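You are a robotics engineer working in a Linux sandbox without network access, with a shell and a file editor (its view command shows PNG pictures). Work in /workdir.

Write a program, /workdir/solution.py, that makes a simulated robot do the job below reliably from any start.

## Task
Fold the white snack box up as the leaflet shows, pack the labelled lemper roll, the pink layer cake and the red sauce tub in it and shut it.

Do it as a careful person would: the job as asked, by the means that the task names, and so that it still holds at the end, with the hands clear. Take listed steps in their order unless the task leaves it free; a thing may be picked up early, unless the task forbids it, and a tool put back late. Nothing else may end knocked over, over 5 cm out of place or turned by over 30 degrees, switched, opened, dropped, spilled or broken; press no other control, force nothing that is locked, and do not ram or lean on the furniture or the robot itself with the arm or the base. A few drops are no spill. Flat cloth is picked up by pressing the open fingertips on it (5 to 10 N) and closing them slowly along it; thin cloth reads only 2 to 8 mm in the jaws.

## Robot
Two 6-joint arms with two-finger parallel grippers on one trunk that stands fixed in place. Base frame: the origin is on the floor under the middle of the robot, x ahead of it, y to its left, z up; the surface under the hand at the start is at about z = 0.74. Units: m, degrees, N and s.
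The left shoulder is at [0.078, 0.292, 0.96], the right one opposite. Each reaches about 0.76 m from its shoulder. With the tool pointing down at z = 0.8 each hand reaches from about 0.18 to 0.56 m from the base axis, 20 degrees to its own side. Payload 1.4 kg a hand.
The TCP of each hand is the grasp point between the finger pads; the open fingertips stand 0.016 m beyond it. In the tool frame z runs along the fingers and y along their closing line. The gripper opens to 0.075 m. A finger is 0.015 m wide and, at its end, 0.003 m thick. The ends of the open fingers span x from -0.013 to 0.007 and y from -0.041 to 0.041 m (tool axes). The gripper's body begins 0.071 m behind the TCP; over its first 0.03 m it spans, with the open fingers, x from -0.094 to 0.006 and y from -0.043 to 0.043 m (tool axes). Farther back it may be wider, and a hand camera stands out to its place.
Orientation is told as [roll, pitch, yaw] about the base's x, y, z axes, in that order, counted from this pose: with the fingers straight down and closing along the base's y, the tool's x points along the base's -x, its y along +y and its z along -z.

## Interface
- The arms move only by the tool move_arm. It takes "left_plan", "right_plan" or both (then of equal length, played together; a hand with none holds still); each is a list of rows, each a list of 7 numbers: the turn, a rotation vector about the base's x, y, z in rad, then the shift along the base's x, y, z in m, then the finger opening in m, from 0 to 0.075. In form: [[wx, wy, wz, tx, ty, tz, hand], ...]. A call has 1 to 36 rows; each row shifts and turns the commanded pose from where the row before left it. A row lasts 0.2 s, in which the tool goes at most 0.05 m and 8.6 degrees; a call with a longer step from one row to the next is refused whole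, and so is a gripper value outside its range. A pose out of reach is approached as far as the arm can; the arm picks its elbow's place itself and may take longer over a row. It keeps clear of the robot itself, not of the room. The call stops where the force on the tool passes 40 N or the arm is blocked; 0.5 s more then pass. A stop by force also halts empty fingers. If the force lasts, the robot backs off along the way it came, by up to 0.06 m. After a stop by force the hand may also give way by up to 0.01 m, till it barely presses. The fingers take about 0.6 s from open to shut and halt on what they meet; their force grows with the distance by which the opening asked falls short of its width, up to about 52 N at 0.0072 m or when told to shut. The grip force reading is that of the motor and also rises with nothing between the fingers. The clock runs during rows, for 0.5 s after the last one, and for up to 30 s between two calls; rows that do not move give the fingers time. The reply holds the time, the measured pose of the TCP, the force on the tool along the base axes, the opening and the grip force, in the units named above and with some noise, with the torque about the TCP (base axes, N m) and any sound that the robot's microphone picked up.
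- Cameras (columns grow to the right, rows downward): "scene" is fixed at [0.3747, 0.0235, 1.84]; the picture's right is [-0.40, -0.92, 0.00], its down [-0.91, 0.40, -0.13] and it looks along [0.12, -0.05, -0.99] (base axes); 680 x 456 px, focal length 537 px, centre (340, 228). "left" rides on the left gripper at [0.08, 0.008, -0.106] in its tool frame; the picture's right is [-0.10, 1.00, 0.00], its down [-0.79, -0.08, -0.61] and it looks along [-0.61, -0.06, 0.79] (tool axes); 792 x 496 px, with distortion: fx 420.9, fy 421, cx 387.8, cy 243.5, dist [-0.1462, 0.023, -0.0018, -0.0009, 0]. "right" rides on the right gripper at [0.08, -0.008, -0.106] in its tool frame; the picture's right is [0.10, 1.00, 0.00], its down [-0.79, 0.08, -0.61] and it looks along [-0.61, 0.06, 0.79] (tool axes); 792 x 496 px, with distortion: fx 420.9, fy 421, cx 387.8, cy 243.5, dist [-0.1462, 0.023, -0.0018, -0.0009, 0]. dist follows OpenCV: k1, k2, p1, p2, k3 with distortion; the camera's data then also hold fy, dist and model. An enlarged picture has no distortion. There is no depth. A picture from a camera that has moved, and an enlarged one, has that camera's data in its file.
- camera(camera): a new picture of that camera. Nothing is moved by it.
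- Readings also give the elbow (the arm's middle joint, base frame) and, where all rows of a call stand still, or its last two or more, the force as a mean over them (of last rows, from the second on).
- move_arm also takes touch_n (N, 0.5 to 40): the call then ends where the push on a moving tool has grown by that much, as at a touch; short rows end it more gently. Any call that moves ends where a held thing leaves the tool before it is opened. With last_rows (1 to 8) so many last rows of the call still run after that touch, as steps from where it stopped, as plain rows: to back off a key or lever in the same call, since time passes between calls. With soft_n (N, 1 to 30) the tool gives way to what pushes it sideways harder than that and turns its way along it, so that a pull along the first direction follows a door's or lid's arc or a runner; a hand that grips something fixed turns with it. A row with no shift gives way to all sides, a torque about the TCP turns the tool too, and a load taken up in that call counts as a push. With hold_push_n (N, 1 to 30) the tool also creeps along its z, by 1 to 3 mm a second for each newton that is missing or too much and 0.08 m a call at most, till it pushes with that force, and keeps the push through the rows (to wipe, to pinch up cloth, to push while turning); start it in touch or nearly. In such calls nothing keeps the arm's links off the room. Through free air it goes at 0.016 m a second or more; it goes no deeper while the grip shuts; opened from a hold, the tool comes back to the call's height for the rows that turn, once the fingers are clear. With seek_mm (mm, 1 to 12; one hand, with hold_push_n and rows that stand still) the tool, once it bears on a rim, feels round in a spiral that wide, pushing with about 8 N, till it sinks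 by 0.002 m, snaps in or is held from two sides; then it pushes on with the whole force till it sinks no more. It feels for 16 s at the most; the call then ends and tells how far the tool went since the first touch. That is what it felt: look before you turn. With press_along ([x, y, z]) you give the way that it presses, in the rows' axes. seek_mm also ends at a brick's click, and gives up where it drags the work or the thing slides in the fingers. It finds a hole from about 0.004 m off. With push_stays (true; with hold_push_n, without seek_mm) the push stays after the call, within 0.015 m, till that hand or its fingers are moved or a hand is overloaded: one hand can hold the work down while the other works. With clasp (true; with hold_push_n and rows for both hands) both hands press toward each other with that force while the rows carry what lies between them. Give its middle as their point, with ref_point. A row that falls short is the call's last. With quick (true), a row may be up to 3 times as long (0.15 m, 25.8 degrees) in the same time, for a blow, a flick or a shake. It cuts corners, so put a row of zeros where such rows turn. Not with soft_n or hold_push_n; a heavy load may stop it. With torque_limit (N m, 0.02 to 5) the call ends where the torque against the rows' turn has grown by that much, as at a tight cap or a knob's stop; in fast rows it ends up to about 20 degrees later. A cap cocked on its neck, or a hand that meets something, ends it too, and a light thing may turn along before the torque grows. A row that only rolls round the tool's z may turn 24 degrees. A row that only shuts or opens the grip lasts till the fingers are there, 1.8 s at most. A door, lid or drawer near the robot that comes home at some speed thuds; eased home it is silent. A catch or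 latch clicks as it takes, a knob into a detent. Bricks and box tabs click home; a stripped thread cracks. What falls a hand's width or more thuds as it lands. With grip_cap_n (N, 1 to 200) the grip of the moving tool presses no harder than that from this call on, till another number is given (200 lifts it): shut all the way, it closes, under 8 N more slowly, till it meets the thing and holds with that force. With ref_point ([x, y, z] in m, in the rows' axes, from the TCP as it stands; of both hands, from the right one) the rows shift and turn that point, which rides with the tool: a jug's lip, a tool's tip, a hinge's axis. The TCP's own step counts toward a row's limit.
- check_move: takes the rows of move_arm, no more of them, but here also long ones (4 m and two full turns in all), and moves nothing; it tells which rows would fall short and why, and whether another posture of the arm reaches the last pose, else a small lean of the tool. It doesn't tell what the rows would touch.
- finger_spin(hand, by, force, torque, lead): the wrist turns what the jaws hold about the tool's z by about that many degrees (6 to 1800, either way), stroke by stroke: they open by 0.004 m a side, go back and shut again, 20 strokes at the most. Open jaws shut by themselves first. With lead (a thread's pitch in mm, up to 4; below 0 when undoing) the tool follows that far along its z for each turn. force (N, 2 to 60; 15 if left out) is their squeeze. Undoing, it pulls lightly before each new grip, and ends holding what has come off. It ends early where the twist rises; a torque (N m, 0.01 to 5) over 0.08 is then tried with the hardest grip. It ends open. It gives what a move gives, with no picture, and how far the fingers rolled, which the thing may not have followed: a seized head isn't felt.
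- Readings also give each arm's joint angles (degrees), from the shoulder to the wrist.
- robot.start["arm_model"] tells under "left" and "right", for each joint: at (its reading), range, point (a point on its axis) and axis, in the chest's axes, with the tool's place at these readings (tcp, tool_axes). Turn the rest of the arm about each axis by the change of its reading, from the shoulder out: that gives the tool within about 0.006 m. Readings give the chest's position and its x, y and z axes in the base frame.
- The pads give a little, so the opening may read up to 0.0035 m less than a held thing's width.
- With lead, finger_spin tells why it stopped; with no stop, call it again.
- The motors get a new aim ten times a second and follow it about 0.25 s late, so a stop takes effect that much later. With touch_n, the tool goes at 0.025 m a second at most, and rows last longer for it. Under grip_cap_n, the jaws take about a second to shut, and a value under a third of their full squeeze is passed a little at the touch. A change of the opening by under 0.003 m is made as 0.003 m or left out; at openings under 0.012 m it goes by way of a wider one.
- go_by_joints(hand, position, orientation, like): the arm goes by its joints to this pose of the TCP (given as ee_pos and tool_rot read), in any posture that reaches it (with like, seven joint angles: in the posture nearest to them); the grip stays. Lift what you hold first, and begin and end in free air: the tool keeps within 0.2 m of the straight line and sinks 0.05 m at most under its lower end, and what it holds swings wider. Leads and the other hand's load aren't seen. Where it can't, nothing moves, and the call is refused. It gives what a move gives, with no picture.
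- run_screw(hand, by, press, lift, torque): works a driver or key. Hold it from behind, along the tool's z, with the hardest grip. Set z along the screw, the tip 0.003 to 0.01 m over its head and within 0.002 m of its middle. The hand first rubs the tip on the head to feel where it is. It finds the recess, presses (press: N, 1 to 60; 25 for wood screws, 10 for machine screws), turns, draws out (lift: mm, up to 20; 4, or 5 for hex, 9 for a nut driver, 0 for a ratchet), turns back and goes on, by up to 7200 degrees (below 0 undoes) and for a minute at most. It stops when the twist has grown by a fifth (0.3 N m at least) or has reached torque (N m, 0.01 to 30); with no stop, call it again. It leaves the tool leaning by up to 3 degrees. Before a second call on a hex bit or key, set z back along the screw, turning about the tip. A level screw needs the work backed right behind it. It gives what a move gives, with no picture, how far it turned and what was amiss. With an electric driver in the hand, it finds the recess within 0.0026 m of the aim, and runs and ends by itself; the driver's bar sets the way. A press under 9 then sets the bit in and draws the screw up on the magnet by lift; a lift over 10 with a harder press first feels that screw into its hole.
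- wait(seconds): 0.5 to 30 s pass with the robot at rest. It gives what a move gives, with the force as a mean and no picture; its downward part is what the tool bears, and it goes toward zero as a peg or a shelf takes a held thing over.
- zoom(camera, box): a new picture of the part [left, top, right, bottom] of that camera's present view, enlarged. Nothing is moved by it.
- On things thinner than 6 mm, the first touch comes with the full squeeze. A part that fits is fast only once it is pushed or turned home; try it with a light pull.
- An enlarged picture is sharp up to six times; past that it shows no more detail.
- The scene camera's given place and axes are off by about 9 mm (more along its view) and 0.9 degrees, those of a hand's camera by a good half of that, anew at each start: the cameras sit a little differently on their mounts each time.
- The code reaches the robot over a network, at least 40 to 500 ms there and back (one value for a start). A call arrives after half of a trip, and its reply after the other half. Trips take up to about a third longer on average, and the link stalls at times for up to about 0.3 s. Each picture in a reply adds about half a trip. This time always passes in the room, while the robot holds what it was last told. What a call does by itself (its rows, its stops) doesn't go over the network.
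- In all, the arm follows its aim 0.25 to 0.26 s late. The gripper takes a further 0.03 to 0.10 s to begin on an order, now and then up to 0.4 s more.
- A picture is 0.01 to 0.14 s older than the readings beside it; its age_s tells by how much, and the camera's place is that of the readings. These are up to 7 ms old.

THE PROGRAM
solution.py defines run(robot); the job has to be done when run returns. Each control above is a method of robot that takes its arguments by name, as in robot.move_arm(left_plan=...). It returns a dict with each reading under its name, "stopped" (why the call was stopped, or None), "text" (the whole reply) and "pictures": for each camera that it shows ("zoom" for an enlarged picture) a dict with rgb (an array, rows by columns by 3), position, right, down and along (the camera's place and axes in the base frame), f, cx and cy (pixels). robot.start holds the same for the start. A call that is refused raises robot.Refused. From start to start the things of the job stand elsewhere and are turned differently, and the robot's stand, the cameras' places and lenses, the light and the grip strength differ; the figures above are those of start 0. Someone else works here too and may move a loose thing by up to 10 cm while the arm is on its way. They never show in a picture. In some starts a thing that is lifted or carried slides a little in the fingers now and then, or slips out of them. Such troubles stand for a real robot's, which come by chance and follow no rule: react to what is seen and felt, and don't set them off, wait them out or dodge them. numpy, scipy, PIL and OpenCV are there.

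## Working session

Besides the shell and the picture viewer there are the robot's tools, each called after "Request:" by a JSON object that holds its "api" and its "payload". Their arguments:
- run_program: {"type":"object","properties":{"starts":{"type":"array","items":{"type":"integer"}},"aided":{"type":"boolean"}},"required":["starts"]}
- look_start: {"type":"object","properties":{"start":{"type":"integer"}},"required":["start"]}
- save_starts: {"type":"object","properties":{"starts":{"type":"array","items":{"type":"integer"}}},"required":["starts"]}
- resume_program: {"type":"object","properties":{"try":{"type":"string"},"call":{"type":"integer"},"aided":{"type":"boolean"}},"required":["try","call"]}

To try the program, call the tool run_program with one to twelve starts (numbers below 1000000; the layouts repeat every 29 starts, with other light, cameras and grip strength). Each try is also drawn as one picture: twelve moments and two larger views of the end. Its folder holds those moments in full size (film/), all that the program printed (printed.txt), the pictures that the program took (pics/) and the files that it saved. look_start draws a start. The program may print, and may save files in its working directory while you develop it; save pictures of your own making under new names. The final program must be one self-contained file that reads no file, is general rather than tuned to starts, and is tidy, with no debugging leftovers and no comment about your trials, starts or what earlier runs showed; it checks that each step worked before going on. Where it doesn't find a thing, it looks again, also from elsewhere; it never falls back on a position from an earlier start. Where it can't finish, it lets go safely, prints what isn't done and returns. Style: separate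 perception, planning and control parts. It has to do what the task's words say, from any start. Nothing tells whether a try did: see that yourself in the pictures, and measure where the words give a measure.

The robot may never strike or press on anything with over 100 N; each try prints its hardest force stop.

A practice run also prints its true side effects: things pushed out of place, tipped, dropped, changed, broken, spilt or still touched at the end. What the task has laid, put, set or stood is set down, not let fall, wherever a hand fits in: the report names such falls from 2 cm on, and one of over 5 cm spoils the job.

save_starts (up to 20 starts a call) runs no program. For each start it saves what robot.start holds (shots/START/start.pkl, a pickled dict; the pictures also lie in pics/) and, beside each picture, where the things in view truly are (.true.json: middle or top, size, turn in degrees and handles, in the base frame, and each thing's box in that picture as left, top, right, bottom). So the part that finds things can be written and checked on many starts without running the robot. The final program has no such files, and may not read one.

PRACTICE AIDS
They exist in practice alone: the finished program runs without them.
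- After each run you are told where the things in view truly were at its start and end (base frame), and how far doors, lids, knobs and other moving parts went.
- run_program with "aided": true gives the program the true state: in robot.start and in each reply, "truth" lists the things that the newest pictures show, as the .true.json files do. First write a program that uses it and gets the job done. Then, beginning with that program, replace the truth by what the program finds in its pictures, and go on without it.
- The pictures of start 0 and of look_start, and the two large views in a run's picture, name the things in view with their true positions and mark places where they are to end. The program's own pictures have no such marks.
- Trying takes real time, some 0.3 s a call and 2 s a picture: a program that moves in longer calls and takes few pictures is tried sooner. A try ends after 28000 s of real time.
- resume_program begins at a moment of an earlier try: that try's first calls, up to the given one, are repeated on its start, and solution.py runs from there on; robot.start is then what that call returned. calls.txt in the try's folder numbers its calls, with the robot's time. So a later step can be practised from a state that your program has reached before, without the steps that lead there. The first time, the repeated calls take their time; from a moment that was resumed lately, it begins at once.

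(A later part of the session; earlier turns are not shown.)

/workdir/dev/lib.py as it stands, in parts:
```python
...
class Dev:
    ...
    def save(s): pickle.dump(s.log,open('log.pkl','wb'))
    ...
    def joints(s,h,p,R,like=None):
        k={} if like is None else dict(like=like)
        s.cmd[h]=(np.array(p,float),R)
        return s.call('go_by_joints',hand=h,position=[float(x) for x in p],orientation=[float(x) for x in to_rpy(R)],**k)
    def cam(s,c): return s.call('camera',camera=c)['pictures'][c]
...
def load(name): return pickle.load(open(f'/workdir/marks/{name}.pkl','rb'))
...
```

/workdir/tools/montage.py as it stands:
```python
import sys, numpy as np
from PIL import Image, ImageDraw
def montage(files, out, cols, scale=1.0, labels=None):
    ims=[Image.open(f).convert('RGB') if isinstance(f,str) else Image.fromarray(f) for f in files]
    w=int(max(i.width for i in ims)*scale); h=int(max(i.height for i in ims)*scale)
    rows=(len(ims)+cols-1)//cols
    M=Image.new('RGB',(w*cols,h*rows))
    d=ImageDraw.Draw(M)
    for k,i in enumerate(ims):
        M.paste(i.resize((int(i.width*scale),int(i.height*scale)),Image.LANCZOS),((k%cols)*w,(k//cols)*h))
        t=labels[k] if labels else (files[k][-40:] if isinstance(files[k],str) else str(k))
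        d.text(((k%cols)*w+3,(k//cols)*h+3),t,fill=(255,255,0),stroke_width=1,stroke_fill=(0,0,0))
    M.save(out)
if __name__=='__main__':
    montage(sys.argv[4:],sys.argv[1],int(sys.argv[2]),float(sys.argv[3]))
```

View /workdir/view/a.png

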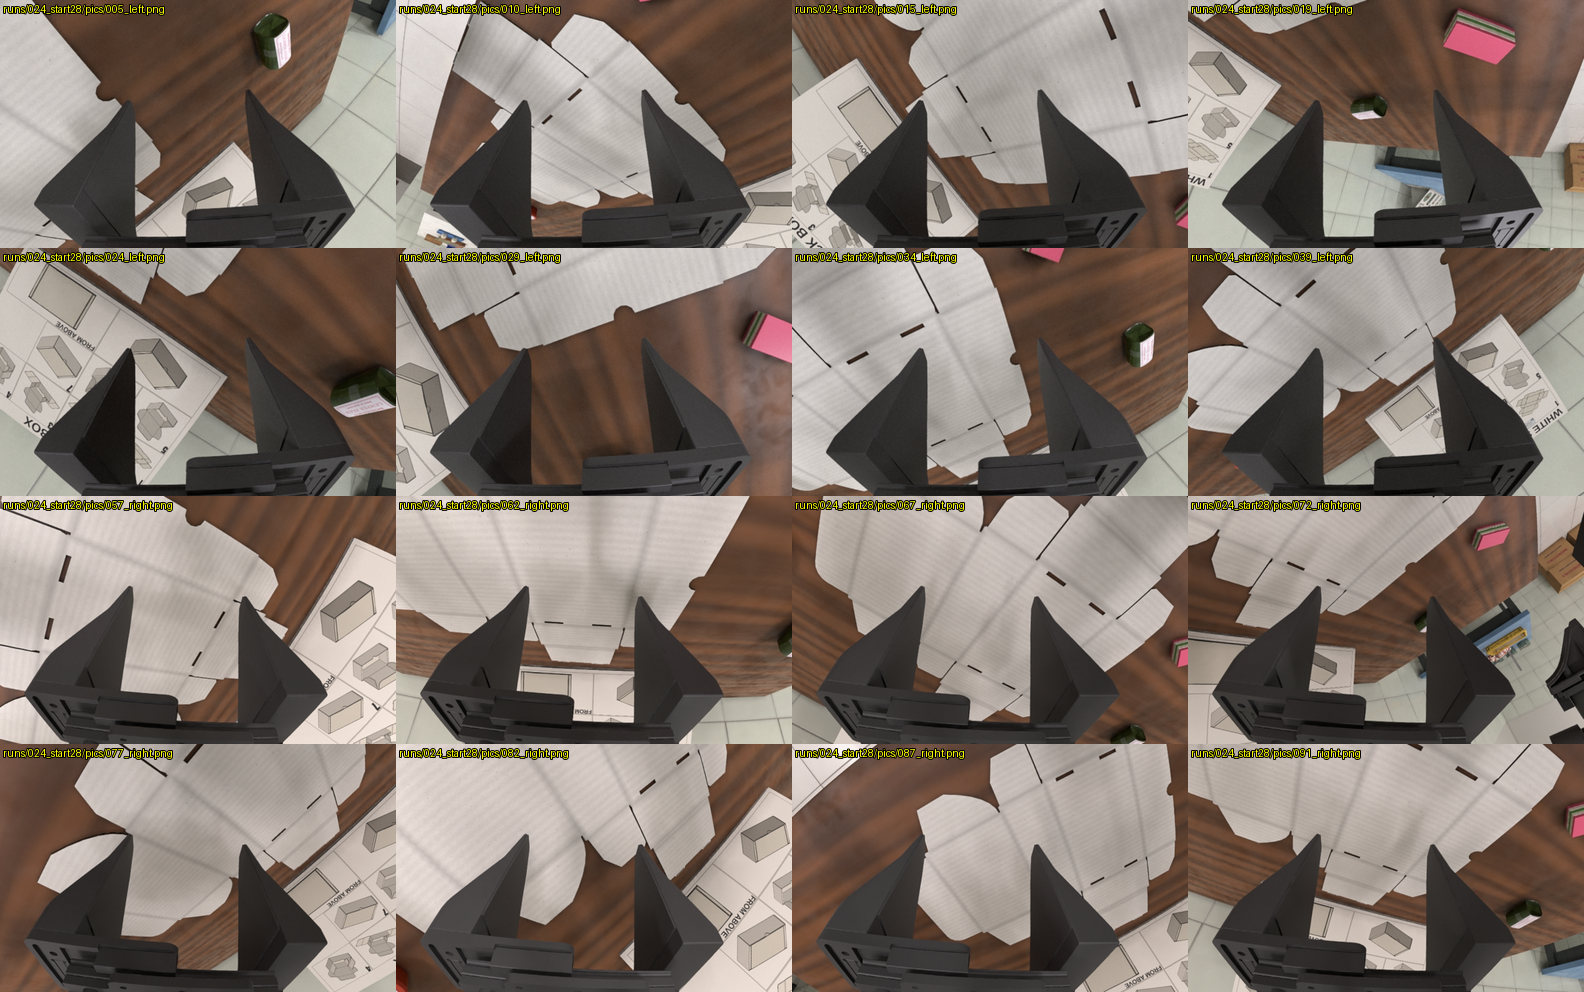

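```bash
mkdir -p /workdir/src; cd /workdir; cat runs/024_start28/pics/010_left.json; echo; cat > src/a_math.py <<'EOF'
import numpy as np
import cv2
from scipy.spatial.transform import Rotation

# ----------------------------------------------------------------------------
# Geometry
# ----------------------------------------------------------------------------
MM = 0.001
X, Y, Z = np.eye(3)
HANDS = ('left', 'right')
SIDE = {'left': 1.0, 'right': -1.0}
OTHER = {'left': 'right', 'right': 'left'}
TOOL_DOWN = np.diag([-1.0, 1.0, -1.0])


def vec(*v):
    return np.array(v, float)


def unit(v):
    v = np.asarray(v, float)
    return v / np.linalg.norm(v)


def sind(a):
    return np.sin(np.radians(a))


def cosd(a):
    return np.cos(np.radians(a))


def wrap(a, period=360.0):
    return (a + period / 2) % period - period / 2


def exp_rot(w):
    return cv2.Rodrigues(np.asarray(w, float))[0]


def log_rot(R):
    return Rotation.from_matrix(R).as_rotvec()


def turn(axis, degrees):
    return exp_rot(np.asarray(axis, float) * np.radians(degrees))


def rot_x(t):
    c, s = np.cos(t), np.sin(t)
    return np.array([[1.0, 0, 0], [0, c, -s], [0, s, c]])


def rot_y(t):
    c, s = np.cos(t), np.sin(t)
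    return np.array([[c, 0, s], [0, 1.0, 0], [-s, 0, c]])


def rot_z(t):
    c, s = np.cos(t), np.sin(t)
    return np.array([[c, -s, 0], [s, c, 0], [0, 0, 1.0]])


def from_rpy(rpy):
    return Rotation.from_euler('xyz', rpy, degrees=True).as_matrix() @ TOOL_DOWN


def to_rpy(R):
    return Rotation.from_matrix(R @ TOOL_DOWN).as_euler('xyz', degrees=True)


def tool_frame(z, x=None, y=None):
    """Tool axes with the fingers along z and the x or y axis as near as may be to the one given."""
    z = unit(z)
    if x is not None:
        x = unit(x - z * np.dot(x, z))
        return np.column_stack([x, np.cross(z, x), z])
    y = unit(y - z * np.dot(y, z))
    return np.column_stack([np.cross(y, z), y, z])


# ----------------------------------------------------------------------------
# The arms: yaw, shoulder, elbow, wrist pitch, wrist yaw, roll
# ----------------------------------------------------------------------------
UPPER_ARM, FOREARM, FOREARM_BEND, WRIST = 0.264, 0.25224, np.radians(13.76), 0.074
WRIST_TO_TCP = vec(0.0443, 0.0, 0.166)
JOINT_RANGE = np.radians([[-148, 173], [-88, 118], [22, 175], [-88, 88], [2, 178], [-118, 118]])
JOINT_STIFFNESS = vec(80, 80, 80, 10, 10, 10)


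def arm_links(hand, q):
    """TCP, tool axes, and a point on and the direction of each joint's axis."""
    s = SIDE[hand]
    p0 = vec(0.06, 0.3 * s, 0.96)
    R1 = rot_z(-s * q[0])
    p1 = p0 + 0.02 * R1[:, 0]
    p2 = p1 + UPPER_ARM * (R1 @ rot_y(q[1]))[:, 2]
    p3 = p2 + FOREARM * (R1 @ rot_y(q[1] + q[2] - FOREARM_BEND))[:, 2]
    R4 = R1 @ rot_y(q[1] + q[2] + q[3])
    p4 = p3 + WRIST * R4[:, 2]
    R5 = R4 @ rot_x(-s * (q[4] - np.pi / 2))
    R = R5 @ rot_z(-s * q[5])
    axes = np.array([-s * Z, R1[:, 1], R1[:, 1], R1[:, 1], -s * R4[:, 0], -s * R5[:, 2]])
    return p4 + R @ WRIST_TO_TCP, R, np.array([p0, p1, p2, p3, p4, p4]), axes


def forward(hand, q):
    return arm_links(hand, q)[:2]


def jacobian(hand, q):
    p, _, points, axes = arm_links(hand, q)
    return np.vstack([np.cross(axes, p - points).T, axes.T])


def inverse(hand, p, R):
    s = SIDE[hand]
    w = p - R @ WRIST_TO_TCP - vec(0.06, 0.3 * s, 0.96)
    yaw = np.arctan2(w[1], w[0])
    M = rot_z(-yaw) @ R
    swing = -np.arcsin(np.clip(M[1, 2], -1, 1))
    pitch = np.arctan2(M[0, 2], M[2, 2])
    if pitch < -1.0:
        pitch += 2 * np.pi
    N = rot_x(-swing) @ rot_y(-pitch) @ M
    out = np.hypot(w[0], w[1]) - 0.02 - WRIST * np.sin(pitch)
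    up = w[2] - WRIST * np.cos(pitch)
    c = (out ** 2 + up ** 2 - UPPER_ARM ** 2 - FOREARM ** 2) / (2 * UPPER_ARM * FOREARM)
    if abs(c) > 1:
        return None
    bend = np.arccos(c)
    shoulder = np.arctan2(out, up) - np.arctan2(FOREARM * np.sin(bend), UPPER_ARM + FOREARM * c)
    elbow = bend + FOREARM_BEND
    return vec(-s * yaw, shoulder, elbow, pitch - shoulder - elbow, np.pi / 2 - s * swing,
               -s * np.arctan2(N[1, 0], N[0, 0]))


def joint_margin(q):
    """Degrees left to the nearest joint limit; below zero out of reach."""
    if q is None:
        return -99.0
    return np.degrees(min((q - JOINT_RANGE[:, 0]).min(), (JOINT_RANGE[:, 1] - q).min()))
EOF
cat > src/b_model.py <<'EOF'


# ----------------------------------------------------------------------------
# The carton. Its frame: x to the right wall, y to the lid, z up from the table; lengths in mm.
# ----------------------------------------------------------------------------
TABLE = 0.74
HALF_CARD = 1.5


class Panel:
    """One face of the blank: its crease (a point and the direction away from it) and its cut edges."""

    def __init__(self, parent, crease, away, *cuts):
        self.parent = parent
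        self.crease = vec(*crease, HALF_CARD)
        self.away = vec(*away, 0)
        self.axis = np.cross(self.away, Z)
        self.cuts = [np.array(c, float) for c in cuts]
        corners = np.vstack(self.cuts).astype(np.float32)
        self.hull = cv2.convexHull(corners, clockwise=False)[:, 0].astype(float)

    def mirrored(self, sx, sy, parent):
        flip = vec(sx, sy)
        cuts = [(c * flip)[::int(sx * sy)] for c in self.cuts]
        return Panel(parent, self.crease[:2] * flip, self.away[:2] * flip, *cuts)


def arc(cx, cy, r, a0, a1, n):
    return [(cx + r * cosd(a), cy + r * sind(a)) for a in np.linspace(a0, a1, n)]


def carton_panels():
    """All panels, parents first. Cut edges run with the card on their left."""
    slots = [[(x - 2.6, y - 13.1), (x - 2.6, y + 13.1), (x + 2.6, y + 13.1), (x + 2.6, y - 13.1), (x - 2.6, y - 13.1)]
             for x in (-91.3, 91.3) for y in (-32.2, 32.2)]
    corners = [[(98.2 * sx, 61.5 * sy)] for sx in (-1, 1) for sy in (-1, 1)]
    P = {'base': Panel(None, (0, 0), (0, 1), *slots, *corners)}
    P['front'] = Panel('base', (0, -61.5), (0, -1), [(-95, -126), (-11, -126)], arc(0, -126, 11, 180, 0, 7),
                       [(11, -126), (95, -126)], [(95, -61.5)], [(-95, -61.5)])
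    P['back'] = Panel('base', (0, 61.5), (0, 1), [(95, 126.5), (87, 126.5)], [(-87, 126.5), (-95, 126.5)],
                      [(95, 61.5)], [(-95, 61.5)])
    P['lid'] = Panel('back', (0, 126.5), (0, 1), [(87, 126.5)], [(-87, 126.5)], [(87, 239.4), (87, 246), (82, 246)],
                     [(-82, 246), (-87, 246), (-87, 239.4)])
    P['flap'] = Panel('lid', (0, 246), (0, 1), [(82, 246)] + arc(60, 282.5, 22, 0, 90, 5)
                      + arc(-60, 282.5, 22, 90, 180, 5) + [(-82, 246)])
    ear = Panel(None, (95, 0), (1, 0), [(95, 64.8), (147.8, 64.8), (151.7, 68.8), (151.7, 108.3), (127, 122), (95, 124)])
    outer = Panel(None, (98.2, 0), (1, 0), [(98.2, -62.9), (163.3, -62.9), (163.3, -58.6)],
                  [(163.3, 58.6), (163.3, 62.9), (98.2, 62.9)])
    rim = Panel(None, (163.3, 0), (1, 0), [(163.3, -58.6), (170, -58.6)], [(170, 58.6), (163.3, 58.6)])
    tab = [(232, 20.3), (235, 22.3), (235, 42.3), (232, 44.5)]
    inner = Panel(None, (170, 0), (1, 0), [(170, -58.6), (232, -55.7)] + [(x, -y) for x, y in tab[::-1]] + tab
                  + [(232, 55.7), (170, 58.6)])
    wing = Panel(None, (87, 0), (1, 0), [(87, 129.2), (95.3, 130.6), (104.7, 134.6), (114.3, 141.6), (124, 151.7),
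                                         (133, 163.2), (142.3, 179.6), (142.3, 219.4), (87, 239.4)])
    for s in (1, -1):
        P['front ear', s] = ear.mirrored(s, -1, 'front')
        P['back ear', s] = ear.mirrored(s, 1, 'back')
        P['outer', s] = outer.mirrored(s, 1, 'base')
        P['rim', s] = rim.mirrored(s, 1, ('outer', s))
        P['inner', s] = inner.mirrored(s, 1, ('rim', s))
        P['wing', s] = wing.mirrored(s, 1, 'lid')
    return P


PANELS = carton_panels()
NAMES = list(PANELS)
CREASES = NAMES[1:]


def creases_above(name):
    return [] if name == 'base' else creases_above(PANELS[name].parent) + [name]


MOVED_BY = np.array([[c in creases_above(n) for c in CREASES] for n in NAMES])


class Carton:
    """Where the carton lies on the table and how far each crease is bent (degrees)."""

    def __init__(self, centre, yaw, bends=None):
        self.centre = vec(centre[0], centre[1], TABLE)
        self.yaw = yaw
        self.bends = dict.fromkeys(CREASES, 0.0) if bends is None else dict(bends)

    def bent(self, bends):
        return Carton(self.centre, self.yaw, {**self.bends, **bends})

    @property
    def axes(self):
        return rot_z(np.radians(self.yaw))

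    def at(self, x, y, z=0.0):
        return self.centre + self.axes @ vec(x, y, z) * MM

    def local(self, p):
        return (p - self.centre) @ self.axes / MM

    def frames(self):
        """For each panel (R, t): its point p of the flat blank (mm) is at R p MM + t."""
        F = {'base': (self.axes, self.centre)}
        for name in CREASES:
            panel = PANELS[name]
            R, t = F[panel.parent]
            fold = turn(panel.axis, self.bends[name])
            F[name] = (R @ fold, t + R @ (panel.crease - fold @ panel.crease) * MM)
        return F

    def on(self, name, x, y, z=HALF_CARD):
        R, t = self.frames()[name]
        return R @ vec(x, y, z) * MM + t

    def normal(self, name):
        """The direction in which a panel's inner face looks."""
        return self.frames()[name][0][:, 2]


# ----------------------------------------------------------------------------
# The robot's shape, as convex pieces given by their corners
# ----------------------------------------------------------------------------
def cuboid(xs, ys, zs):
    return np.array([(x, y, z) for x in xs for y in ys for z in zs], float)


def rod(a, b, radius):
    axis = unit(b - a)
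    u = unit(np.cross(axis, X if abs(axis[0]) < 0.7 else Y))
    ring = np.array([cosd(t) * u + sind(t) * np.cross(axis, u) for t in range(0, 360, 45)]) * radius
    return np.vstack([a + ring, b + ring])


FINGER = [np.array([(5, 0, 16), (-5, 0, 16), (5, 3, 16), (-5, 3, 16), (7, 0, -54), (7, 23, -54), (-52, 0, -54), (-52, 16, -54)], float),
          np.array([(7, 0, -54), (7, 23, -54), (-52, 0, -54), (-52, 16, -54), (7, 0, -72), (7, 23, -72), (-88, 0, -72), (-88, 16, -72)], float)]
PALM = [cuboid((-94, 6), (-50, 50), (-92, -71)), rod(vec(-44, 0, -90), vec(-44, 0, -140), 32)]
CAMERA_MOUNT = [rod(vec(-20, 0, -125), vec(85, 0, -118), 7), cuboid((74, 104), (-20, 20), (-132, -102))]


def gripper_pieces(opening):
    """The gripper's pieces in the tool frame (m): fingers, palm, camera."""
    fingers = [(piece + vec(0, opening / MM / 2, 0)) * vec(1, s, 1) for piece in FINGER for s in (1, -1)]
    return [piece * MM for piece in fingers + PALM + CAMERA_MOUNT]


def arm_pieces(hand, q):
    _, _, joints, axes = arm_links(hand, q)
    drum = [rod(joints[4] - 0.04 * axes[4], joints[4] + 0.04 * axes[4], 0.042)]
    return drum + [rod(joints[i], joints[i + 1], 0.045) for i in (3, 2, 1)]
EOF
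cat > src/c_vision.py <<'EOF'


# ----------------------------------------------------------------------------
# Perception
# ----------------------------------------------------------------------------
class View:
    """A picture and the camera that took it."""

    def __init__(self, picture):
        self.rgb = np.asarray(picture['rgb'])
        self.place = np.array(picture['position'], float)
        u, _, vt = np.linalg.svd(np.column_stack([picture['right'], picture['down'], picture['along']]))
        self.axes = u @ vt
        self.focal = vec(picture['f'], picture.get('fy', picture['f']))
        self.centre = vec(picture['cx'], picture['cy']) - 0.5
        self.lens = np.array(picture.get('dist', np.zeros(5)), float)
        self.size = vec(*self.rgb.shape[1::-1])

    def project(self, points):
        """Pixels and depths of points; the depth is zero for points far outside the view."""
        c = (np.asarray(points) - self.place) @ self.axes
        x, y = np.moveaxis(c[..., :2] / np.maximum(c[..., 2:], 1e-3), -1, 0)
        r2 = x * x + y * y
        k1, k2, p1, p2, _ = self.lens
        scale = 1 + k1 * np.minimum(r2, 2.5) + k2 * np.minimum(r2, 2.5) ** 2
        bent = np.stack([x * scale + 2 * p1 * x * y + p2 * (r2 + 2 * x * x),
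                         y * scale + p1 * (r2 + 2 * y * y) + 2 * p2 * x * y], -1)
        bent = np.where((r2 < 2.5)[..., None], bent, np.stack([x, y], -1) * scale[..., None])
        return bent * self.focal + self.centre, np.where(r2 < 2.5, c[..., 2], 0.0)

    def rays(self, pixels):
        matrix = np.array([[self.focal[0], 0, self.centre[0]], [0, self.focal[1], self.centre[1]], [0, 0, 1]])
        flat = cv2.undistortPointsIter(np.asarray(pixels, float).reshape(-1, 1, 2), matrix, self.lens, None, None,
                                       (cv2.TERM_CRITERIA_COUNT, 20, 0))[:, 0]
        return np.column_stack([flat, np.ones(len(flat))]) @ self.axes.T

    def on_level(self, pixels, z):
        d = self.rays(pixels)
        return self.place + d * ((z - self.place[2]) / np.minimum(d[:, 2:], -1e-6))

    def inside(self, pixels, border=3):
        return ((pixels >= border) & (pixels < self.size - 1 - border)).all(-1)

    def cover(self, pieces, grow=0):
        """Mask of the pixels that convex pieces hide."""
        mask = np.zeros(self.rgb.shape[:2], np.uint8)
        for corners in pieces:
            pairs = (corners[:, None] + (corners - corners[:, None]) * np.linspace(0, 0.5, 4)[:, None, None, None])
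            points = pairs.reshape(-1, 3)
            points = points[(points - self.place) @ self.axes[:, 2] > 0.02]
            if len(points) > 2:
                pixels = np.clip(self.project(points)[0], -4000, 4000).round().astype(np.int32)
                cv2.fillConvexPoly(mask, cv2.convexHull(pixels), 1)
        if grow:
            mask = cv2.dilate(mask, cv2.getStructuringElement(cv2.MORPH_ELLIPSE, (2 * grow + 1, 2 * grow + 1)))
        return mask > 0


def edge_samples(spacing=4.0):
    """Points along all cut edges: panel number, place, direction along the edge."""
    rows = []
    for i, name in enumerate(NAMES):
        for cut in PANELS[name].cuts:
            for a, b in zip(cut, cut[1:]):
                n = int(round(np.linalg.norm(b - a) / spacing))
                rows += [(i, *(a + (b - a) * (k + 0.5) / n), HALF_CARD, *unit(b - a), 0) for k in range(n)]
    rows = np.array(rows)
    return rows[:, 0].astype(int), rows[:, 1:4], rows[:, 4:7]


EDGE_PANEL, EDGE_POINT, EDGE_ALONG = edge_samples()


def behind_card(frames, origin, points, sign):
    """Whether a panel lies between the points and the origin (sign -1) or beyond the points (sign 1)."""
    hit = np.zeros(len(points), bool)
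    for name in NAMES:
        R, t = frames[name]
        o, p = (origin - t) @ R / MM, (points - t) @ R / MM
        face = HALF_CARD + np.copysign(HALF_CARD, o[2] - HALF_CARD)
        drop = o[2] - p[:, 2]
        share = (o[2] - face) / np.where(abs(drop) < 1e-9, 1e-9, drop)
        cross = o[:2] + (p[:, :2] - o[:2]) * share[:, None]
        hull = PANELS[name].hull
        side = np.roll(hull, -1, 0) - hull
        inward = np.column_stack([-side[:, 1], side[:, 0]]) / np.linalg.norm(side, axis=1)[:, None]
        within = (cross @ inward.T - (hull * inward).sum(1) > -0.3).all(1)
        hit |= within & (share > 0) & (sign * (share - 1) * np.linalg.norm(p - o, axis=1) > 1.0)
    return hit


def carton_edges(view, carton, hidden):
    """The cut edges that the view should show: points, pixels, outward normals, panels, whether dark lies outside."""
    frames = carton.frames()
    R = np.array([frames[n][0] for n in NAMES])[EDGE_PANEL]
    t = np.array([frames[n][1] for n in NAMES])[EDGE_PANEL]
    middle = np.einsum('nij,nj->ni', R, EDGE_POINT) * MM + t
    along, normal = np.einsum('nij,nj->ni', R, EDGE_ALONG), R[:, :, 2]
    outward = np.cross(along, normal)
    sight = view.place - middle
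    sight /= np.linalg.norm(sight, axis=1)[:, None]
    facing = (sight * normal).sum(1)
    points = middle + normal * np.sign(facing)[:, None] * HALF_CARD * MM
    pixels, depth = view.project(points)
    step = view.project(points + along * MM)[0] - pixels
    across = np.column_stack([step[:, 1], -step[:, 0]]) / (np.linalg.norm(step, axis=1)[:, None] + 1e-9)
    across *= np.sign(((view.project(points + outward * MM)[0] - pixels) * across).sum(1))[:, None]
    keep = (depth > 0.02) & view.inside(pixels) & (abs(facing) > 0.08)
    keep[keep] &= ~hidden[tuple(pixels[keep].round().astype(int).T[::-1])]
    keep[keep] &= ~behind_card(frames, view.place, points[keep], -1)
    dark = ~behind_card(frames, view.place, (points + outward * MM)[keep], 1)
    weight = np.minimum(np.linalg.norm(step, axis=1)[keep] * 4 / 6, 1)
    return points[keep], pixels[keep], across[keep], EDGE_PANEL[keep], dark, weight


def edge_candidates(shade, pixels, across, reach):
    """Steps in brightness along each normal: their offsets and their signed heights (bright inside is positive)."""
    offsets = np.arange(-reach - 2, reach + 3, dtype=np.float32)
    line = pixels[:, None] + across[:, None] * offsets[:, None]
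    side = np.column_stack([across[:, 1], -across[:, 0]])[:, None]
    profile = sum(cv2.remap(shade, (line + side * k).astype(np.float32), None, cv2.INTER_LINEAR,
                            borderMode=cv2.BORDER_REPLICATE) for k in (-1.2, 0, 1.2)) / 3
    slope = profile[:, :-2] - profile[:, 2:]
    level = np.maximum(profile[:, :-2], profile[:, 2:])[:, 1:-1] + 8
    sign = np.sign(slope[:, 1:-1])
    before, here, after = slope[:, :-2] * sign, slope[:, 1:-1] * sign, slope[:, 2:] * sign
    peak = (here > before) & (here >= after)
    shift = 0.5 * (after - before) / np.maximum(2 * here - before - after, 1e-6)
    return offsets[2:-2] + np.where(peak, shift, 0), np.where(peak, slope[:, 1:-1] / level, 0)
EOF
cat > dev/fit0.py <<'EOF'
def fit_view(view, carton, hidden, pivot, sig_pos, sig_rot, sig_bend, stages=((45,(22,16,11,8)),(20,(8,6,4)),(8,(3,2)),(4,(1.3,1,1)))):
    shade = cv2.GaussianBlur(view.rgb[..., 1:].mean(2).astype(np.float32), (0, 0), 0.6)
    prior = np.r_[[sig_pos] * 3, [np.radians(sig_rot)] * 3, np.radians([sig_bend.get(c, 0.01) for c in CREASES])]
    place0, axes0, bends0 = view.place, view.axes, np.array([carton.bends[c] for c in CREASES])
    x = np.zeros(len(prior))
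    for reach, sigmas in stages:
        points, pixels, across, panel, dark, weight = carton_edges(view, carton, hidden)
        if len(points)<5: return None
        offset, height = edge_candidates(shade, pixels, across, reach)
        strength = np.where(dark[:, None], np.clip((height - 0.08) / 0.25, 0, 1), np.clip((abs(height) - 0.025) / 0.08, 0, 1))
        pull = np.stack([((view.project(points + e * 1e-4)[0] - pixels) * across).sum(1) / 1e-4 for e in np.eye(3)], 1)
        frames = carton.frames()
        hinge = np.array([frames[c][0] @ PANELS[c].crease * MM + frames[c][1] for c in CREASES])
        axis = np.array([frames[c][0] @ PANELS[c].axis for c in CREASES])
        J = np.hstack([-pull, -np.cross(points - pivot - x[:3], pull),
                       (np.cross(axis, points[:, None] - hinge) * pull[:, None]).sum(2) * MOVED_BY[panel]])
        dx = np.zeros(len(x))
        for sigma in sigmas:
            for _ in range(2):
                like = strength * np.exp(-0.5 * ((offset - (J @ dx)[:, None]) / sigma) ** 2)
                total = like.sum(1)
                target = (like * offset).sum(1) / (total + 1e-9)
                w = weight * total / (total + 0.15) / (4 * sigma ** 2)
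                H = J.T @ (J * w[:, None]) + np.diag(prior ** -2.0)
                dx = np.linalg.solve(H, J.T @ (w * target) - x / prior ** 2)
        x += dx
        R = exp_rot(x[3:6])
        view.place, view.axes = pivot + x[:3] + R @ (place0 - pivot), R @ axes0
        carton = carton.bent(dict(zip(CREASES, bends0 + np.degrees(x[6:]))))
    good = total / (total + 0.15)
    return dict(x=x, carton=carton, cov=np.linalg.inv(H), score=(good * weight).sum() / weight.sum(), n=weight.sum(), pixels=pixels, across=across, good=good, res=target - J @ dx, points=points, panel=panel)
def draw_fit(view, f, hidden=None, scale=1):
    im = cv2.resize(view.rgb, None, fx=scale, fy=scale, interpolation=cv2.INTER_CUBIC).copy()
    if hidden is not None:
        cs,_=cv2.findContours(hidden.astype(np.uint8),cv2.RETR_LIST,cv2.CHAIN_APPROX_NONE)
        cv2.drawContours(im,[c*scale for c in cs],-1,(0,160,255),1)
    if f is not None:
        for p, g in zip(f['pixels'], f['good']):
            cv2.circle(im, tuple((((p + 0.5) * scale - 0.5) * 16).round().astype(int)), 24, (0, 220, 0) if g > 0.4 else (255, 0, 0), -1, cv2.LINE_AA, 4)
    return im
EOF
cat > dev/L.py <<'EOF'
"""offline: everything in src plus helpers"""
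import glob,json,pickle,sys,time
from PIL import Image
for _f in sorted(glob.glob('/workdir/src/*.py'))+['/workdir/dev/fit0.py']: exec(compile(open(_f).read(),_f,'exec'))
sys.path.insert(0,'/workdir/tools')
from montage import montage
np.set_printoptions(precision=3,suppress=True,linewidth=200)
def load_pic(f):
    p=json.load(open(f.replace('.png','.json'))); p['rgb']=np.array(Image.open(f).convert('RGB')); return p
EOF
cat > tools/calib.py <<'EOF'
import sys; sys.path.insert(0,'/workdir/dev')
from L import *
out=[]; ims=[]
for s in (28,23,20):
    L=pickle.load(open(f'/workdir/runs/024_start{s}/log.pkl','rb'))
    t=[a for a in json.load(open(f'/workdir/shots/{s}/pics/000_scene.true.json'))['things'] if a['name']=='white snack box'][0]
    C=Carton(t['centre'],t['yaw'])
    fs={h:sorted(glob.glob(f'/workdir/runs/024_start{s}/pics/*_{h}.png'))[1:] for h in HANDS}
    for n,k,r,p,c in L:
        if 'left_ee_pos' in r: last=r
        elif k['camera'] in HANDS:
            h=k['camera']; f=fs[h].pop(0); v=View(load_pic(f)); P,R=np.array(last[h+'_ee_pos']),from_rpy(last[h+'_tool_rot'])
            hid=v.cover([g@R.T+P for g in gripper_pieces(0.075)[:6]],8)
            t0=time.time(); F=fit_view(v,C,hid,P,0.008,4,{})
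            if F is None: continue
            sd=np.sqrt(np.diag(F['cov']))
            out.append((s,h,inverse(h,P,R),F['x'][:6],F['cov'][:6,:6],F['score'],F['n'],f))
            if s==28: ims.append(draw_fit(v,F,hid)); print(s,h[0],f[-13:-4],'%.2f %3d'%(F['score'],F['n']),(F['x'][:3]*1e3).round(1),np.degrees(F['x'][3:6]).round(1),'sd',(sd[:3]*1e3).round(1),'rms %.2f t %.2f'%(np.sqrt(np.average(F['res']**2,weights=F['good']+1e-9)),time.time()-t0))
pickle.dump(out,open('/workdir/view/calib.pkl','wb'))
montage([ims[i] for i in (3,6,24,30)],'/workdir/view/a.png',2,1.0)
EOF
python tools/calib.py
```

```text
{"position": [0.2958, 0.1841, 0.9503], "right": [0.7683, 0.6229, -0.1472], "down": [0.5242, -0.4806, 0.7029], "along": [0.3671, -0.6173, -0.6959], "f": 420.9, "cx": 387.8, "cy": 243.5, "fy": 421.0, "dist": [-0.1462, 0.023, -0.0018, -0.0009, 0], "model": "radial", "age_s": 0.084}
28 l /005_left 0.85  66 [7.  1.7 1.5] [ 0.1 -0.8  0.8] sd [1.6 0.7 3.3] rms 0.21 t 0.03
28 l /007_left 0.86  68 [7.  1.6 0.3] [ 0.  -0.8  0.7] sd [1.3 0.4 2.5] rms 0.22 t 0.03
28 l /010_left 0.81 293 [ 6.3 -3.6 -5.5] [ 0.6 -0.3  1. ] sd [0.4 0.2 0.5] rms 0.36 t 0.04
28 l /012_left 0.83 218 [ 4.   6.6 -8.4] [ 0.8 -0.6  1.6] sd [0.3 0.5 0.4] rms 0.50 t 0.03
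28 l /015_left 0.85 218 [ 3.   4.6 -8.3] [ 0.7 -0.7  1.5] sd [0.3 0.5 0.4] rms 0.48 t 0.03
28 l /017_left 0.86 252 [ 1.1  6.2 -6.2] [ 0.7 -1.2  1.1] sd [0.6 0.6 0.3] rms 0.41 t 0.03
28 l /019_left 0.87  72 [ 1.5  7.6 -0.6] [ 0.4 -1.4  1.2] sd [1.8 2.3 4.3] rms 0.21 t 0.02
28 l /022_left 0.87  74 [ 1.4  6.1 -0.9] [ 0.6 -1.5  0.9] sd [1.9 2.2 3.8] rms 0.20 t 0.02
28 l /024_left 0.87  91 [ 3.4  3.5 -4.5] [ 0.2 -0.5  1.4] sd [2.6 1.1 1.7] rms 0.26 t 0.02
28 l /027_left 0.85 169 [-1.3  3.5 -8.3] [ 1.1 -0.4  1.3] sd [0.5 0.6 0.8] rms 0.36 t 0.03
28 l /029_left 0.85 173 [-1.3  4.1 -8.8] [ 1.1 -0.4  1.4] sd [0.5 0.6 0.8] rms 0.41 t 0.03
28 l /031_left 0.86 208 [ 7.8  0.6 -3.6] [0.3 0.2 1.5] sd [0.5 0.5 0.5] rms 0.39 t 0.03
28 l /034_left 0.84 217 [ 8.5  0.7 -4.5] [-0.  -1.2  0.9] sd [0.3 0.2 0.4] rms 0.42 t 0.03
28 l /036_left 0.84 217 [ 8.2  0.2 -4.1] [-0.1 -1.2  0.8] sd [0.3 0.3 0.4] rms 0.43 t 0.03
28 l /039_left 0.85 250 [ 9.8  0.7 -2.1] [-0.1 -0.9  0.9] sd [0.3 0.3 0.4] rms 0.36 t 0.03
28 l /041_left 0.85 139 [ 2.3  6.  -5.5] [ 0.8 -1.6  0.9] sd [0.6 1.3 1.2] rms 0.44 t 0.03
28 l /044_left 0.85 129 [ 2.9  7.3 -5.6] [ 0.9 -1.5  1.1] sd [0.8 1.6 1.6] rms 0.43 t 0.02
28 l /046_left 0.85 255 [ 7.9  4.7 -5.2] [ 0.2 -0.8  1.4] sd [0.2 0.3 0.2] rms 0.42 t 0.03
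28 l /049_left 0.83 258 [ 3.4 -5.9 -2.9] [0.2 0.1 1.1] sd [0.3 0.2 0.2] rms 0.50 t 0.03
28 l /051_left 0.82 256 [ 3.4 -5.8 -2.8] [0.2 0.  1.1] sd [0.3 0.2 0.2] rms 0.52 t 0.03
28 l /054_left 0.84 257 [-0.2  3.7 -9.9] [ 1.4 -0.9  1.1] sd [0.5 0.7 0.4] rms 0.40 t 0.03
28 r 057_right 0.82 242 [3.  1.1 1.7] [-0.5 -1.8  0.2] sd [0.3 0.3 0.4] rms 0.46 t 0.03
28 r 060_right 0.84 216 [2.9 1.6 1.9] [-0.5 -1.8  0.2] sd [0.3 0.3 0.4] rms 0.48 t 0.03
28 r 062_right 0.84 164 [0.5 6.1 0.4] [-0.3 -1.6  0.4] sd [0.8 1.  0.9] rms 0.34 t 0.03
28 r 065_right 0.84 320 [ 0.9  8.6 -2. ] [-0.7 -2.1  0.9] sd [0.3 0.2 0.2] rms 0.43 t 0.03
28 r 067_right 0.84 290 [ 0.8  6.9 -1.9] [-0.6 -2.1  0.7] sd [0.3 0.2 0.2] rms 0.45 t 0.03
28 r 070_right 0.86 150 [2.9 3.9 4.9] [-0.1 -1.8  0.8] sd [0.8 0.4 0.4] rms 0.25 t 0.03
28 r 072_right 0.85 198 [-4.1  6.1  0.1] [-1.4 -1.8  0.6] sd [0.9 0.9 0.7] rms 0.41 t 0.03
28 r 075_right 0.85 196 [-2.8  4.1  0.1] [-1.4 -1.8  0.4] sd [0.9 0.8 0.5] rms 0.41 t 0.03
28 r 077_right 0.85 256 [5.3 1.9 4.5] [-0.3 -1.7  0.3] sd [0.2 0.2 0.3] rms 0.32 t 0.03
28 r 080_right 0.85 202 [ 1.9  3.1 -0.8] [-1.3 -1.2  0.7] sd [0.6 0.4 0.4] rms 0.42 t 0.03
28 r 082_right 0.85 201 [ 2.1  2.8 -1.3] [-1.3 -1.2  0.8] sd [0.6 0.4 0.4] rms 0.44 t 0.03
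28 r 084_right 0.85 161 [ 3.2 -1.1 -1.3] [-1.1 -1.7  0.3] sd [0.3 0.4 0.3] rms 0.51 t 0.02
28 r 087_right 0.86 272 [ 6.3  2.1 -2.3] [-1.  -1.8  0.8] sd [0.4 0.4 0.5] rms 0.38 t 0.03
28 r 089_right 0.86 275 [ 6.3  2.  -2.3] [-0.9 -1.9  0.8] sd [0.4 0.4 0.5] rms 0.36 t 0.03
28 r 091_right 0.86 223 [-0.3  7.6  0.6] [-0.6 -1.7  0.2] sd [0.4 0.5 0.4] rms 0.39 t 0.03
28 r 094_right 0.85 195 [-1.4  4.8  1.2] [-1.5 -1.5  0.4] sd [0.8 0.7 0.6] rms 0.39 t 0.03
28 r 096_right 0.85 199 [-1.7  6.1  1.1] [-1.5 -1.5  0.6] sd [0.9 0.7 0.5] rms 0.40 t 0.03
28 r 098_right 0.86 200 [-4.1  8.4 -1.2] [-0.1 -1.7  0.3] sd [0.2 0.2 0.4] rms 0.35 t 0.03
28 r 101_right 0.80 180 [-2.1  7.4 -0.7] [-0.6 -2.1  0.7] sd [0.2 0.3 0.4] rms 0.42 t 0.03
28 r 103_right 0.80 176 [-2.1  7.7 -0.8] [-0.5 -2.2  0.8] sd [0.3 0.4 0.4] rms 0.43 t 0.03
28 r 105_right 0.85 214 [-3.2  6.7  3.1] [-1.3 -1.4  0.1] sd [1.1 0.6 0.9] rms 0.38 t 0.03
```

View /workdir/view/a.png

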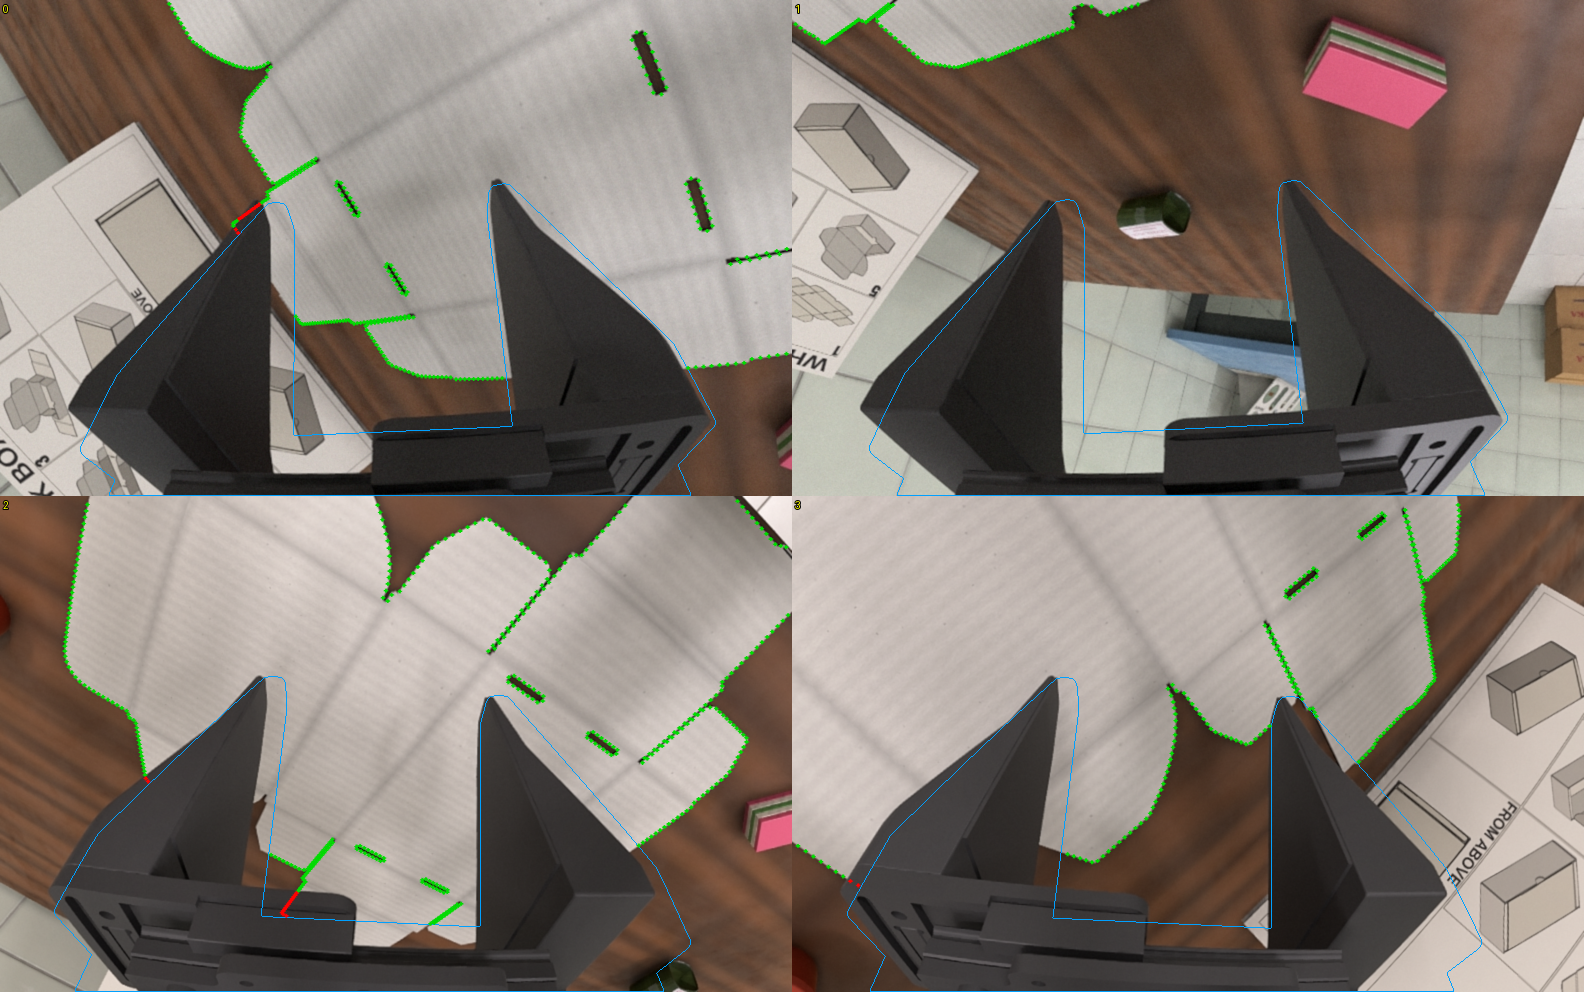

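```bash
cd /workdir; cat > tools/calib2.py <<'EOF'
import sys; sys.path.insert(0,'/workdir/dev')
from L import *
D=pickle.load(open('/workdir/view/calib.pkl','rb'))
def skew(v): return np.cross(v,np.eye(3)).T
def grav(h,q):
    p,R,P,A=arm_links(h,q); ms=[(2,(P[1]+P[2])/2,1.47),(3,(P[2]+P[3])/2,0.98),(4,(P[3]+P[4])/2,0.47),(5,P[4],0.4),(6,P[4]+R[:,2]*0.07,0.6)]
    return np.array([sum(np.cross(c-P[j],[0,0,-9.81*m])@A[j] for k,c,m in ms if k>j) for j in range(6)])
for mode in ('mount','mount+off','mount+off+flex'):
  print(mode)
  for s in (28,23,20):
    rows=[]
    for d in D:
        if d[0]!=s or d[5]<0.7 or d[6]<100: continue
        h,q=d[1],d[2]; p,R=forward(h,q); k=HANDS.index(h)
        A=np.zeros((6,39)); o=18*k
        A[:3,o:o+3]=R; A[3:,o+3:o+6]=R; Jm=jacobian(h,q); A[:,o+6:o+12]=Jm; A[:,o+12:o+18]=Jm*grav(h,q)
        A[0,36]=A[1,37]=A[5,38]=1; A[:3,38]=np.cross(Z,p-[0.44,-0.03,0.74])
        rows.append((A,d[3],d[4]+np.diag([0.0007**2]*3+[0.002**2]*3),k))
    pr=np.r_[np.tile(np.r_[[0.005]*3,[0.01]*3,[0.03 if 'off' in mode else 1e-6]*6,np.array([1,1,1,5,5,5])*(0.003 if 'flex' in mode else 1e-9)],2),0.0005,0.0005,0.005]
    H=np.diag(pr**-2.)+sum(A.T@np.linalg.solve(C,A) for A,y,C,k in rows); x=np.linalg.solve(H,sum(A.T@np.linalg.solve(C,y) for A,y,C,k in rows))
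    for k in (0,1):
        r=np.array([y-A@x for A,y,C,kk in rows if kk==k]); o=18*k
        print(s,k,'res',(r[:,:3].std(0)*1e3).round(1),np.degrees(r[:,3:].std(0)).round(2),'mount',(x[o:o+3]*1e3).round(1),np.degrees(x[o+3:o+6]).round(1),'off',np.degrees(x[o+6:o+12]).round(1),'flex',(x[o+12:o+18]*1e3).round(1))
EOF
python tools/calib2.py
```

```text
mount
28 0 res [1.2 1.3 1. ] [0.32 0.41 0.17] mount [-6.5  2.3  5.9] [ 0.  -0.7 -0.6] off [-0.  0.  0.  0.  0.  0.] flex [ 0.  0.  0.  0. -0. -0.]
28 1 res [1.5 1.7 1.6] [0.81 0.57 0.35] mount [-1.7  4.5 -0.3] [ 0.6 -1.  -0.3] off [ 0. -0. -0. -0.  0. -0.] flex [ 0. -0. -0. -0.  0. -0.]
23 0 res [2.2 1.5 2.5] [1.09 0.53 0.65] mount [-1.6 -2.5  6.1] [ 0.5 -1.6 -2.1] off [ 0. -0. -0. -0.  0.  0.] flex [ 0. -0. -0. -0.  0. -0.]
23 1 res [1.3 1.8 2.6] [0.61 0.8  0.41] mount [ 11.5   3.7 -12.1] [-1.2 -0.3 -0.2] off [ 0. -0. -0. -0. -0. -0.] flex [ 0. -0. -0. -0. -0.  0.]
20 0 res [1.2 1.4 1. ] [0.33 0.31 0.17] mount [1.8 2.2 0.5] [-0.4  0.7  0.4] off [ 0.  0.  0.  0.  0. -0.] flex [0. 0. 0. 0. 0. 0.]
20 1 res [0.7 1.  0.7] [0.36 0.32 0.22] mount [ 3.9 -4.6 -0.1] [ 0.6 -0.9 -2.8] off [-0. -0. -0. -0.  0. -0.] flex [ 0. -0. -0. -0. -0. -0.]
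mount+off
28 0 res [0.9 1.1 0.5] [0.22 0.19 0.12] mount [-5.9  3.2  2.3] [ 0.5 -0.3 -0.1] off [ 0.1  0.4  0.  -0.4  1.1  1. ] flex [ 0. -0.  0.  0. -0.  0.]
28 1 res [1.4 1.2 0.7] [0.2  0.16 0.1 ] mount [-1.7  5.  -3.6] [ 0.   0.2 -0. ] off [ 0.9 -0.1  0.9 -2.1  1.6  0.1] flex [ 0.  0.  0.  0. -0. -0.]
23 0 res [1.2 0.7 0.6] [0.23 0.16 0.13] mount [-2.6  1.2  6.9] [ 0.3  0.1 -0.2] off [ 0.5 -0.8  1.7 -3.4  0.7  1.4] flex [ 0.  0.  0.  0.  0. -0.]
23 1 res [1.  1.1 1.4] [0.25 0.19 0.17] mount [ 10.    2.7 -12.6] [-0. -0. -0.] off [-0.8 -0.8  1.8 -2.3 -1.3 -0.2] flex [ 0.  0.  0.  0. -0.  0.]
20 0 res [1.  0.9 0.8] [0.25 0.15 0.21] mount [ 1.6  1.8 -2.7] [-0.1  0.5 -0. ] off [-0.1  0.3  0.1  0.1  0.3 -0. ] flex [ 0. -0.  0.  0.  0. -0.]
20 1 res [0.7 1.  0.4] [0.12 0.14 0.15] mount [ 4.2 -2.9 -1.7] [ 0.6 -0.2 -0.3] off [ 0.6  0.3  0.1 -1.   0.7 -2.6] flex [ 0.  0.  0.  0.  0. -0.]
mount+off+flex
28 0 res [0.8 1.  0.5] [0.11 0.13 0.11] mount [-6.2  2.9  5.6] [ 0.5 -0.2 -0.1] off [ 0.1  0.1 -0.6 -0.1  1.1  1. ] flex [ 0.  -0.   1.7 14.1 10.   0. ]
28 1 res [1.  0.9 0.7] [0.13 0.11 0.11] mount [-1.9  5.4 -2. ] [ 0.1  0.3 -0.1] off [ 0.8 -1.   0.1 -2.1  1.5  0. ] flex [ 0.   1.   4.   7.7  4.8 -0. ]
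23 0 res [1.1 0.7 0.6] [0.13 0.14 0.14] mount [-2.5  0.9  9.2] [ 0.3  0.1 -0.2] off [ 0.5 -1.9  1.6 -3.2  0.8  1.5] flex [ 0.   1.2  0.8  6.6 25.   0. ]
23 1 res [0.9 0.9 1.3] [0.23 0.15 0.17] mount [ 10.1   3.  -11.8] [-0.   0.  -0.1] off [-0.8 -1.4  0.9 -2.4 -1.3 -0.3] flex [0.  0.7 4.  7.2 0.8 0. ]
20 0 res [1.  0.9 0.7] [0.18 0.11 0.2 ] mount [ 1.7  1.7 -0.6] [-0.1  0.5 -0. ] off [-0.1  0.1 -0.1  0.2  0.3 -0.1] flex [ 0.  -0.   0.5 11.2 18.1  0. ]
20 1 res [0.5 1.  0.4] [0.08 0.07 0.15] mount [ 4.1 -2.8 -0. ] [ 0.6 -0.2 -0.3] off [ 0.6 -0.4 -0.4 -0.9  0.8 -2.6] flex [ 0.   0.5  2.7  6.2 15.4 -0. ]
```

```bash
cd /workdir
python - <<'EOF'
import sys; sys.path.insert(0,'/workdir/dev')
from L import *
im=np.array(Image.open('runs/024_start23/pics/'+sorted(__import__('os').listdir('runs/024_start23/pics'))[1]).convert('RGB'))
fs=sorted(glob.glob('runs/024_start28/pics/*_right.png'))[1:]
A=np.array([np.array(Image.open(f).convert('RGB')) for f in fs]).astype(float)
m=A.mean(0); m=(np.clip(m/170,0,1)**0.7*255).astype(np.uint8)
c=cv2.resize(m[160:,20:700],None,fx=2.5,fy=2.5,interpolation=cv2.INTER_CUBIC)
for x in range(50,700,50): cv2.putText(c,str(x),(int((x-20+.5)*2.5),12),0,0.4,(255,0,0)); cv2.line(c,(int((x-20+.5)*2.5),0),(int((x-20+.5)*2.5),20),(255,0,0))
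for y in range(200,496,50): cv2.putText(c,str(y),(0,int((y-160+.5)*2.5)),0,0.4,(255,0,0)); cv2.line(c,(0,int((y-160+.5)*2.5)),(30,int((y-160+.5)*2.5)),(255,0,0))
Image.fromarray(c).save('view/a.png')
EOF
```

```text
(no output)
```

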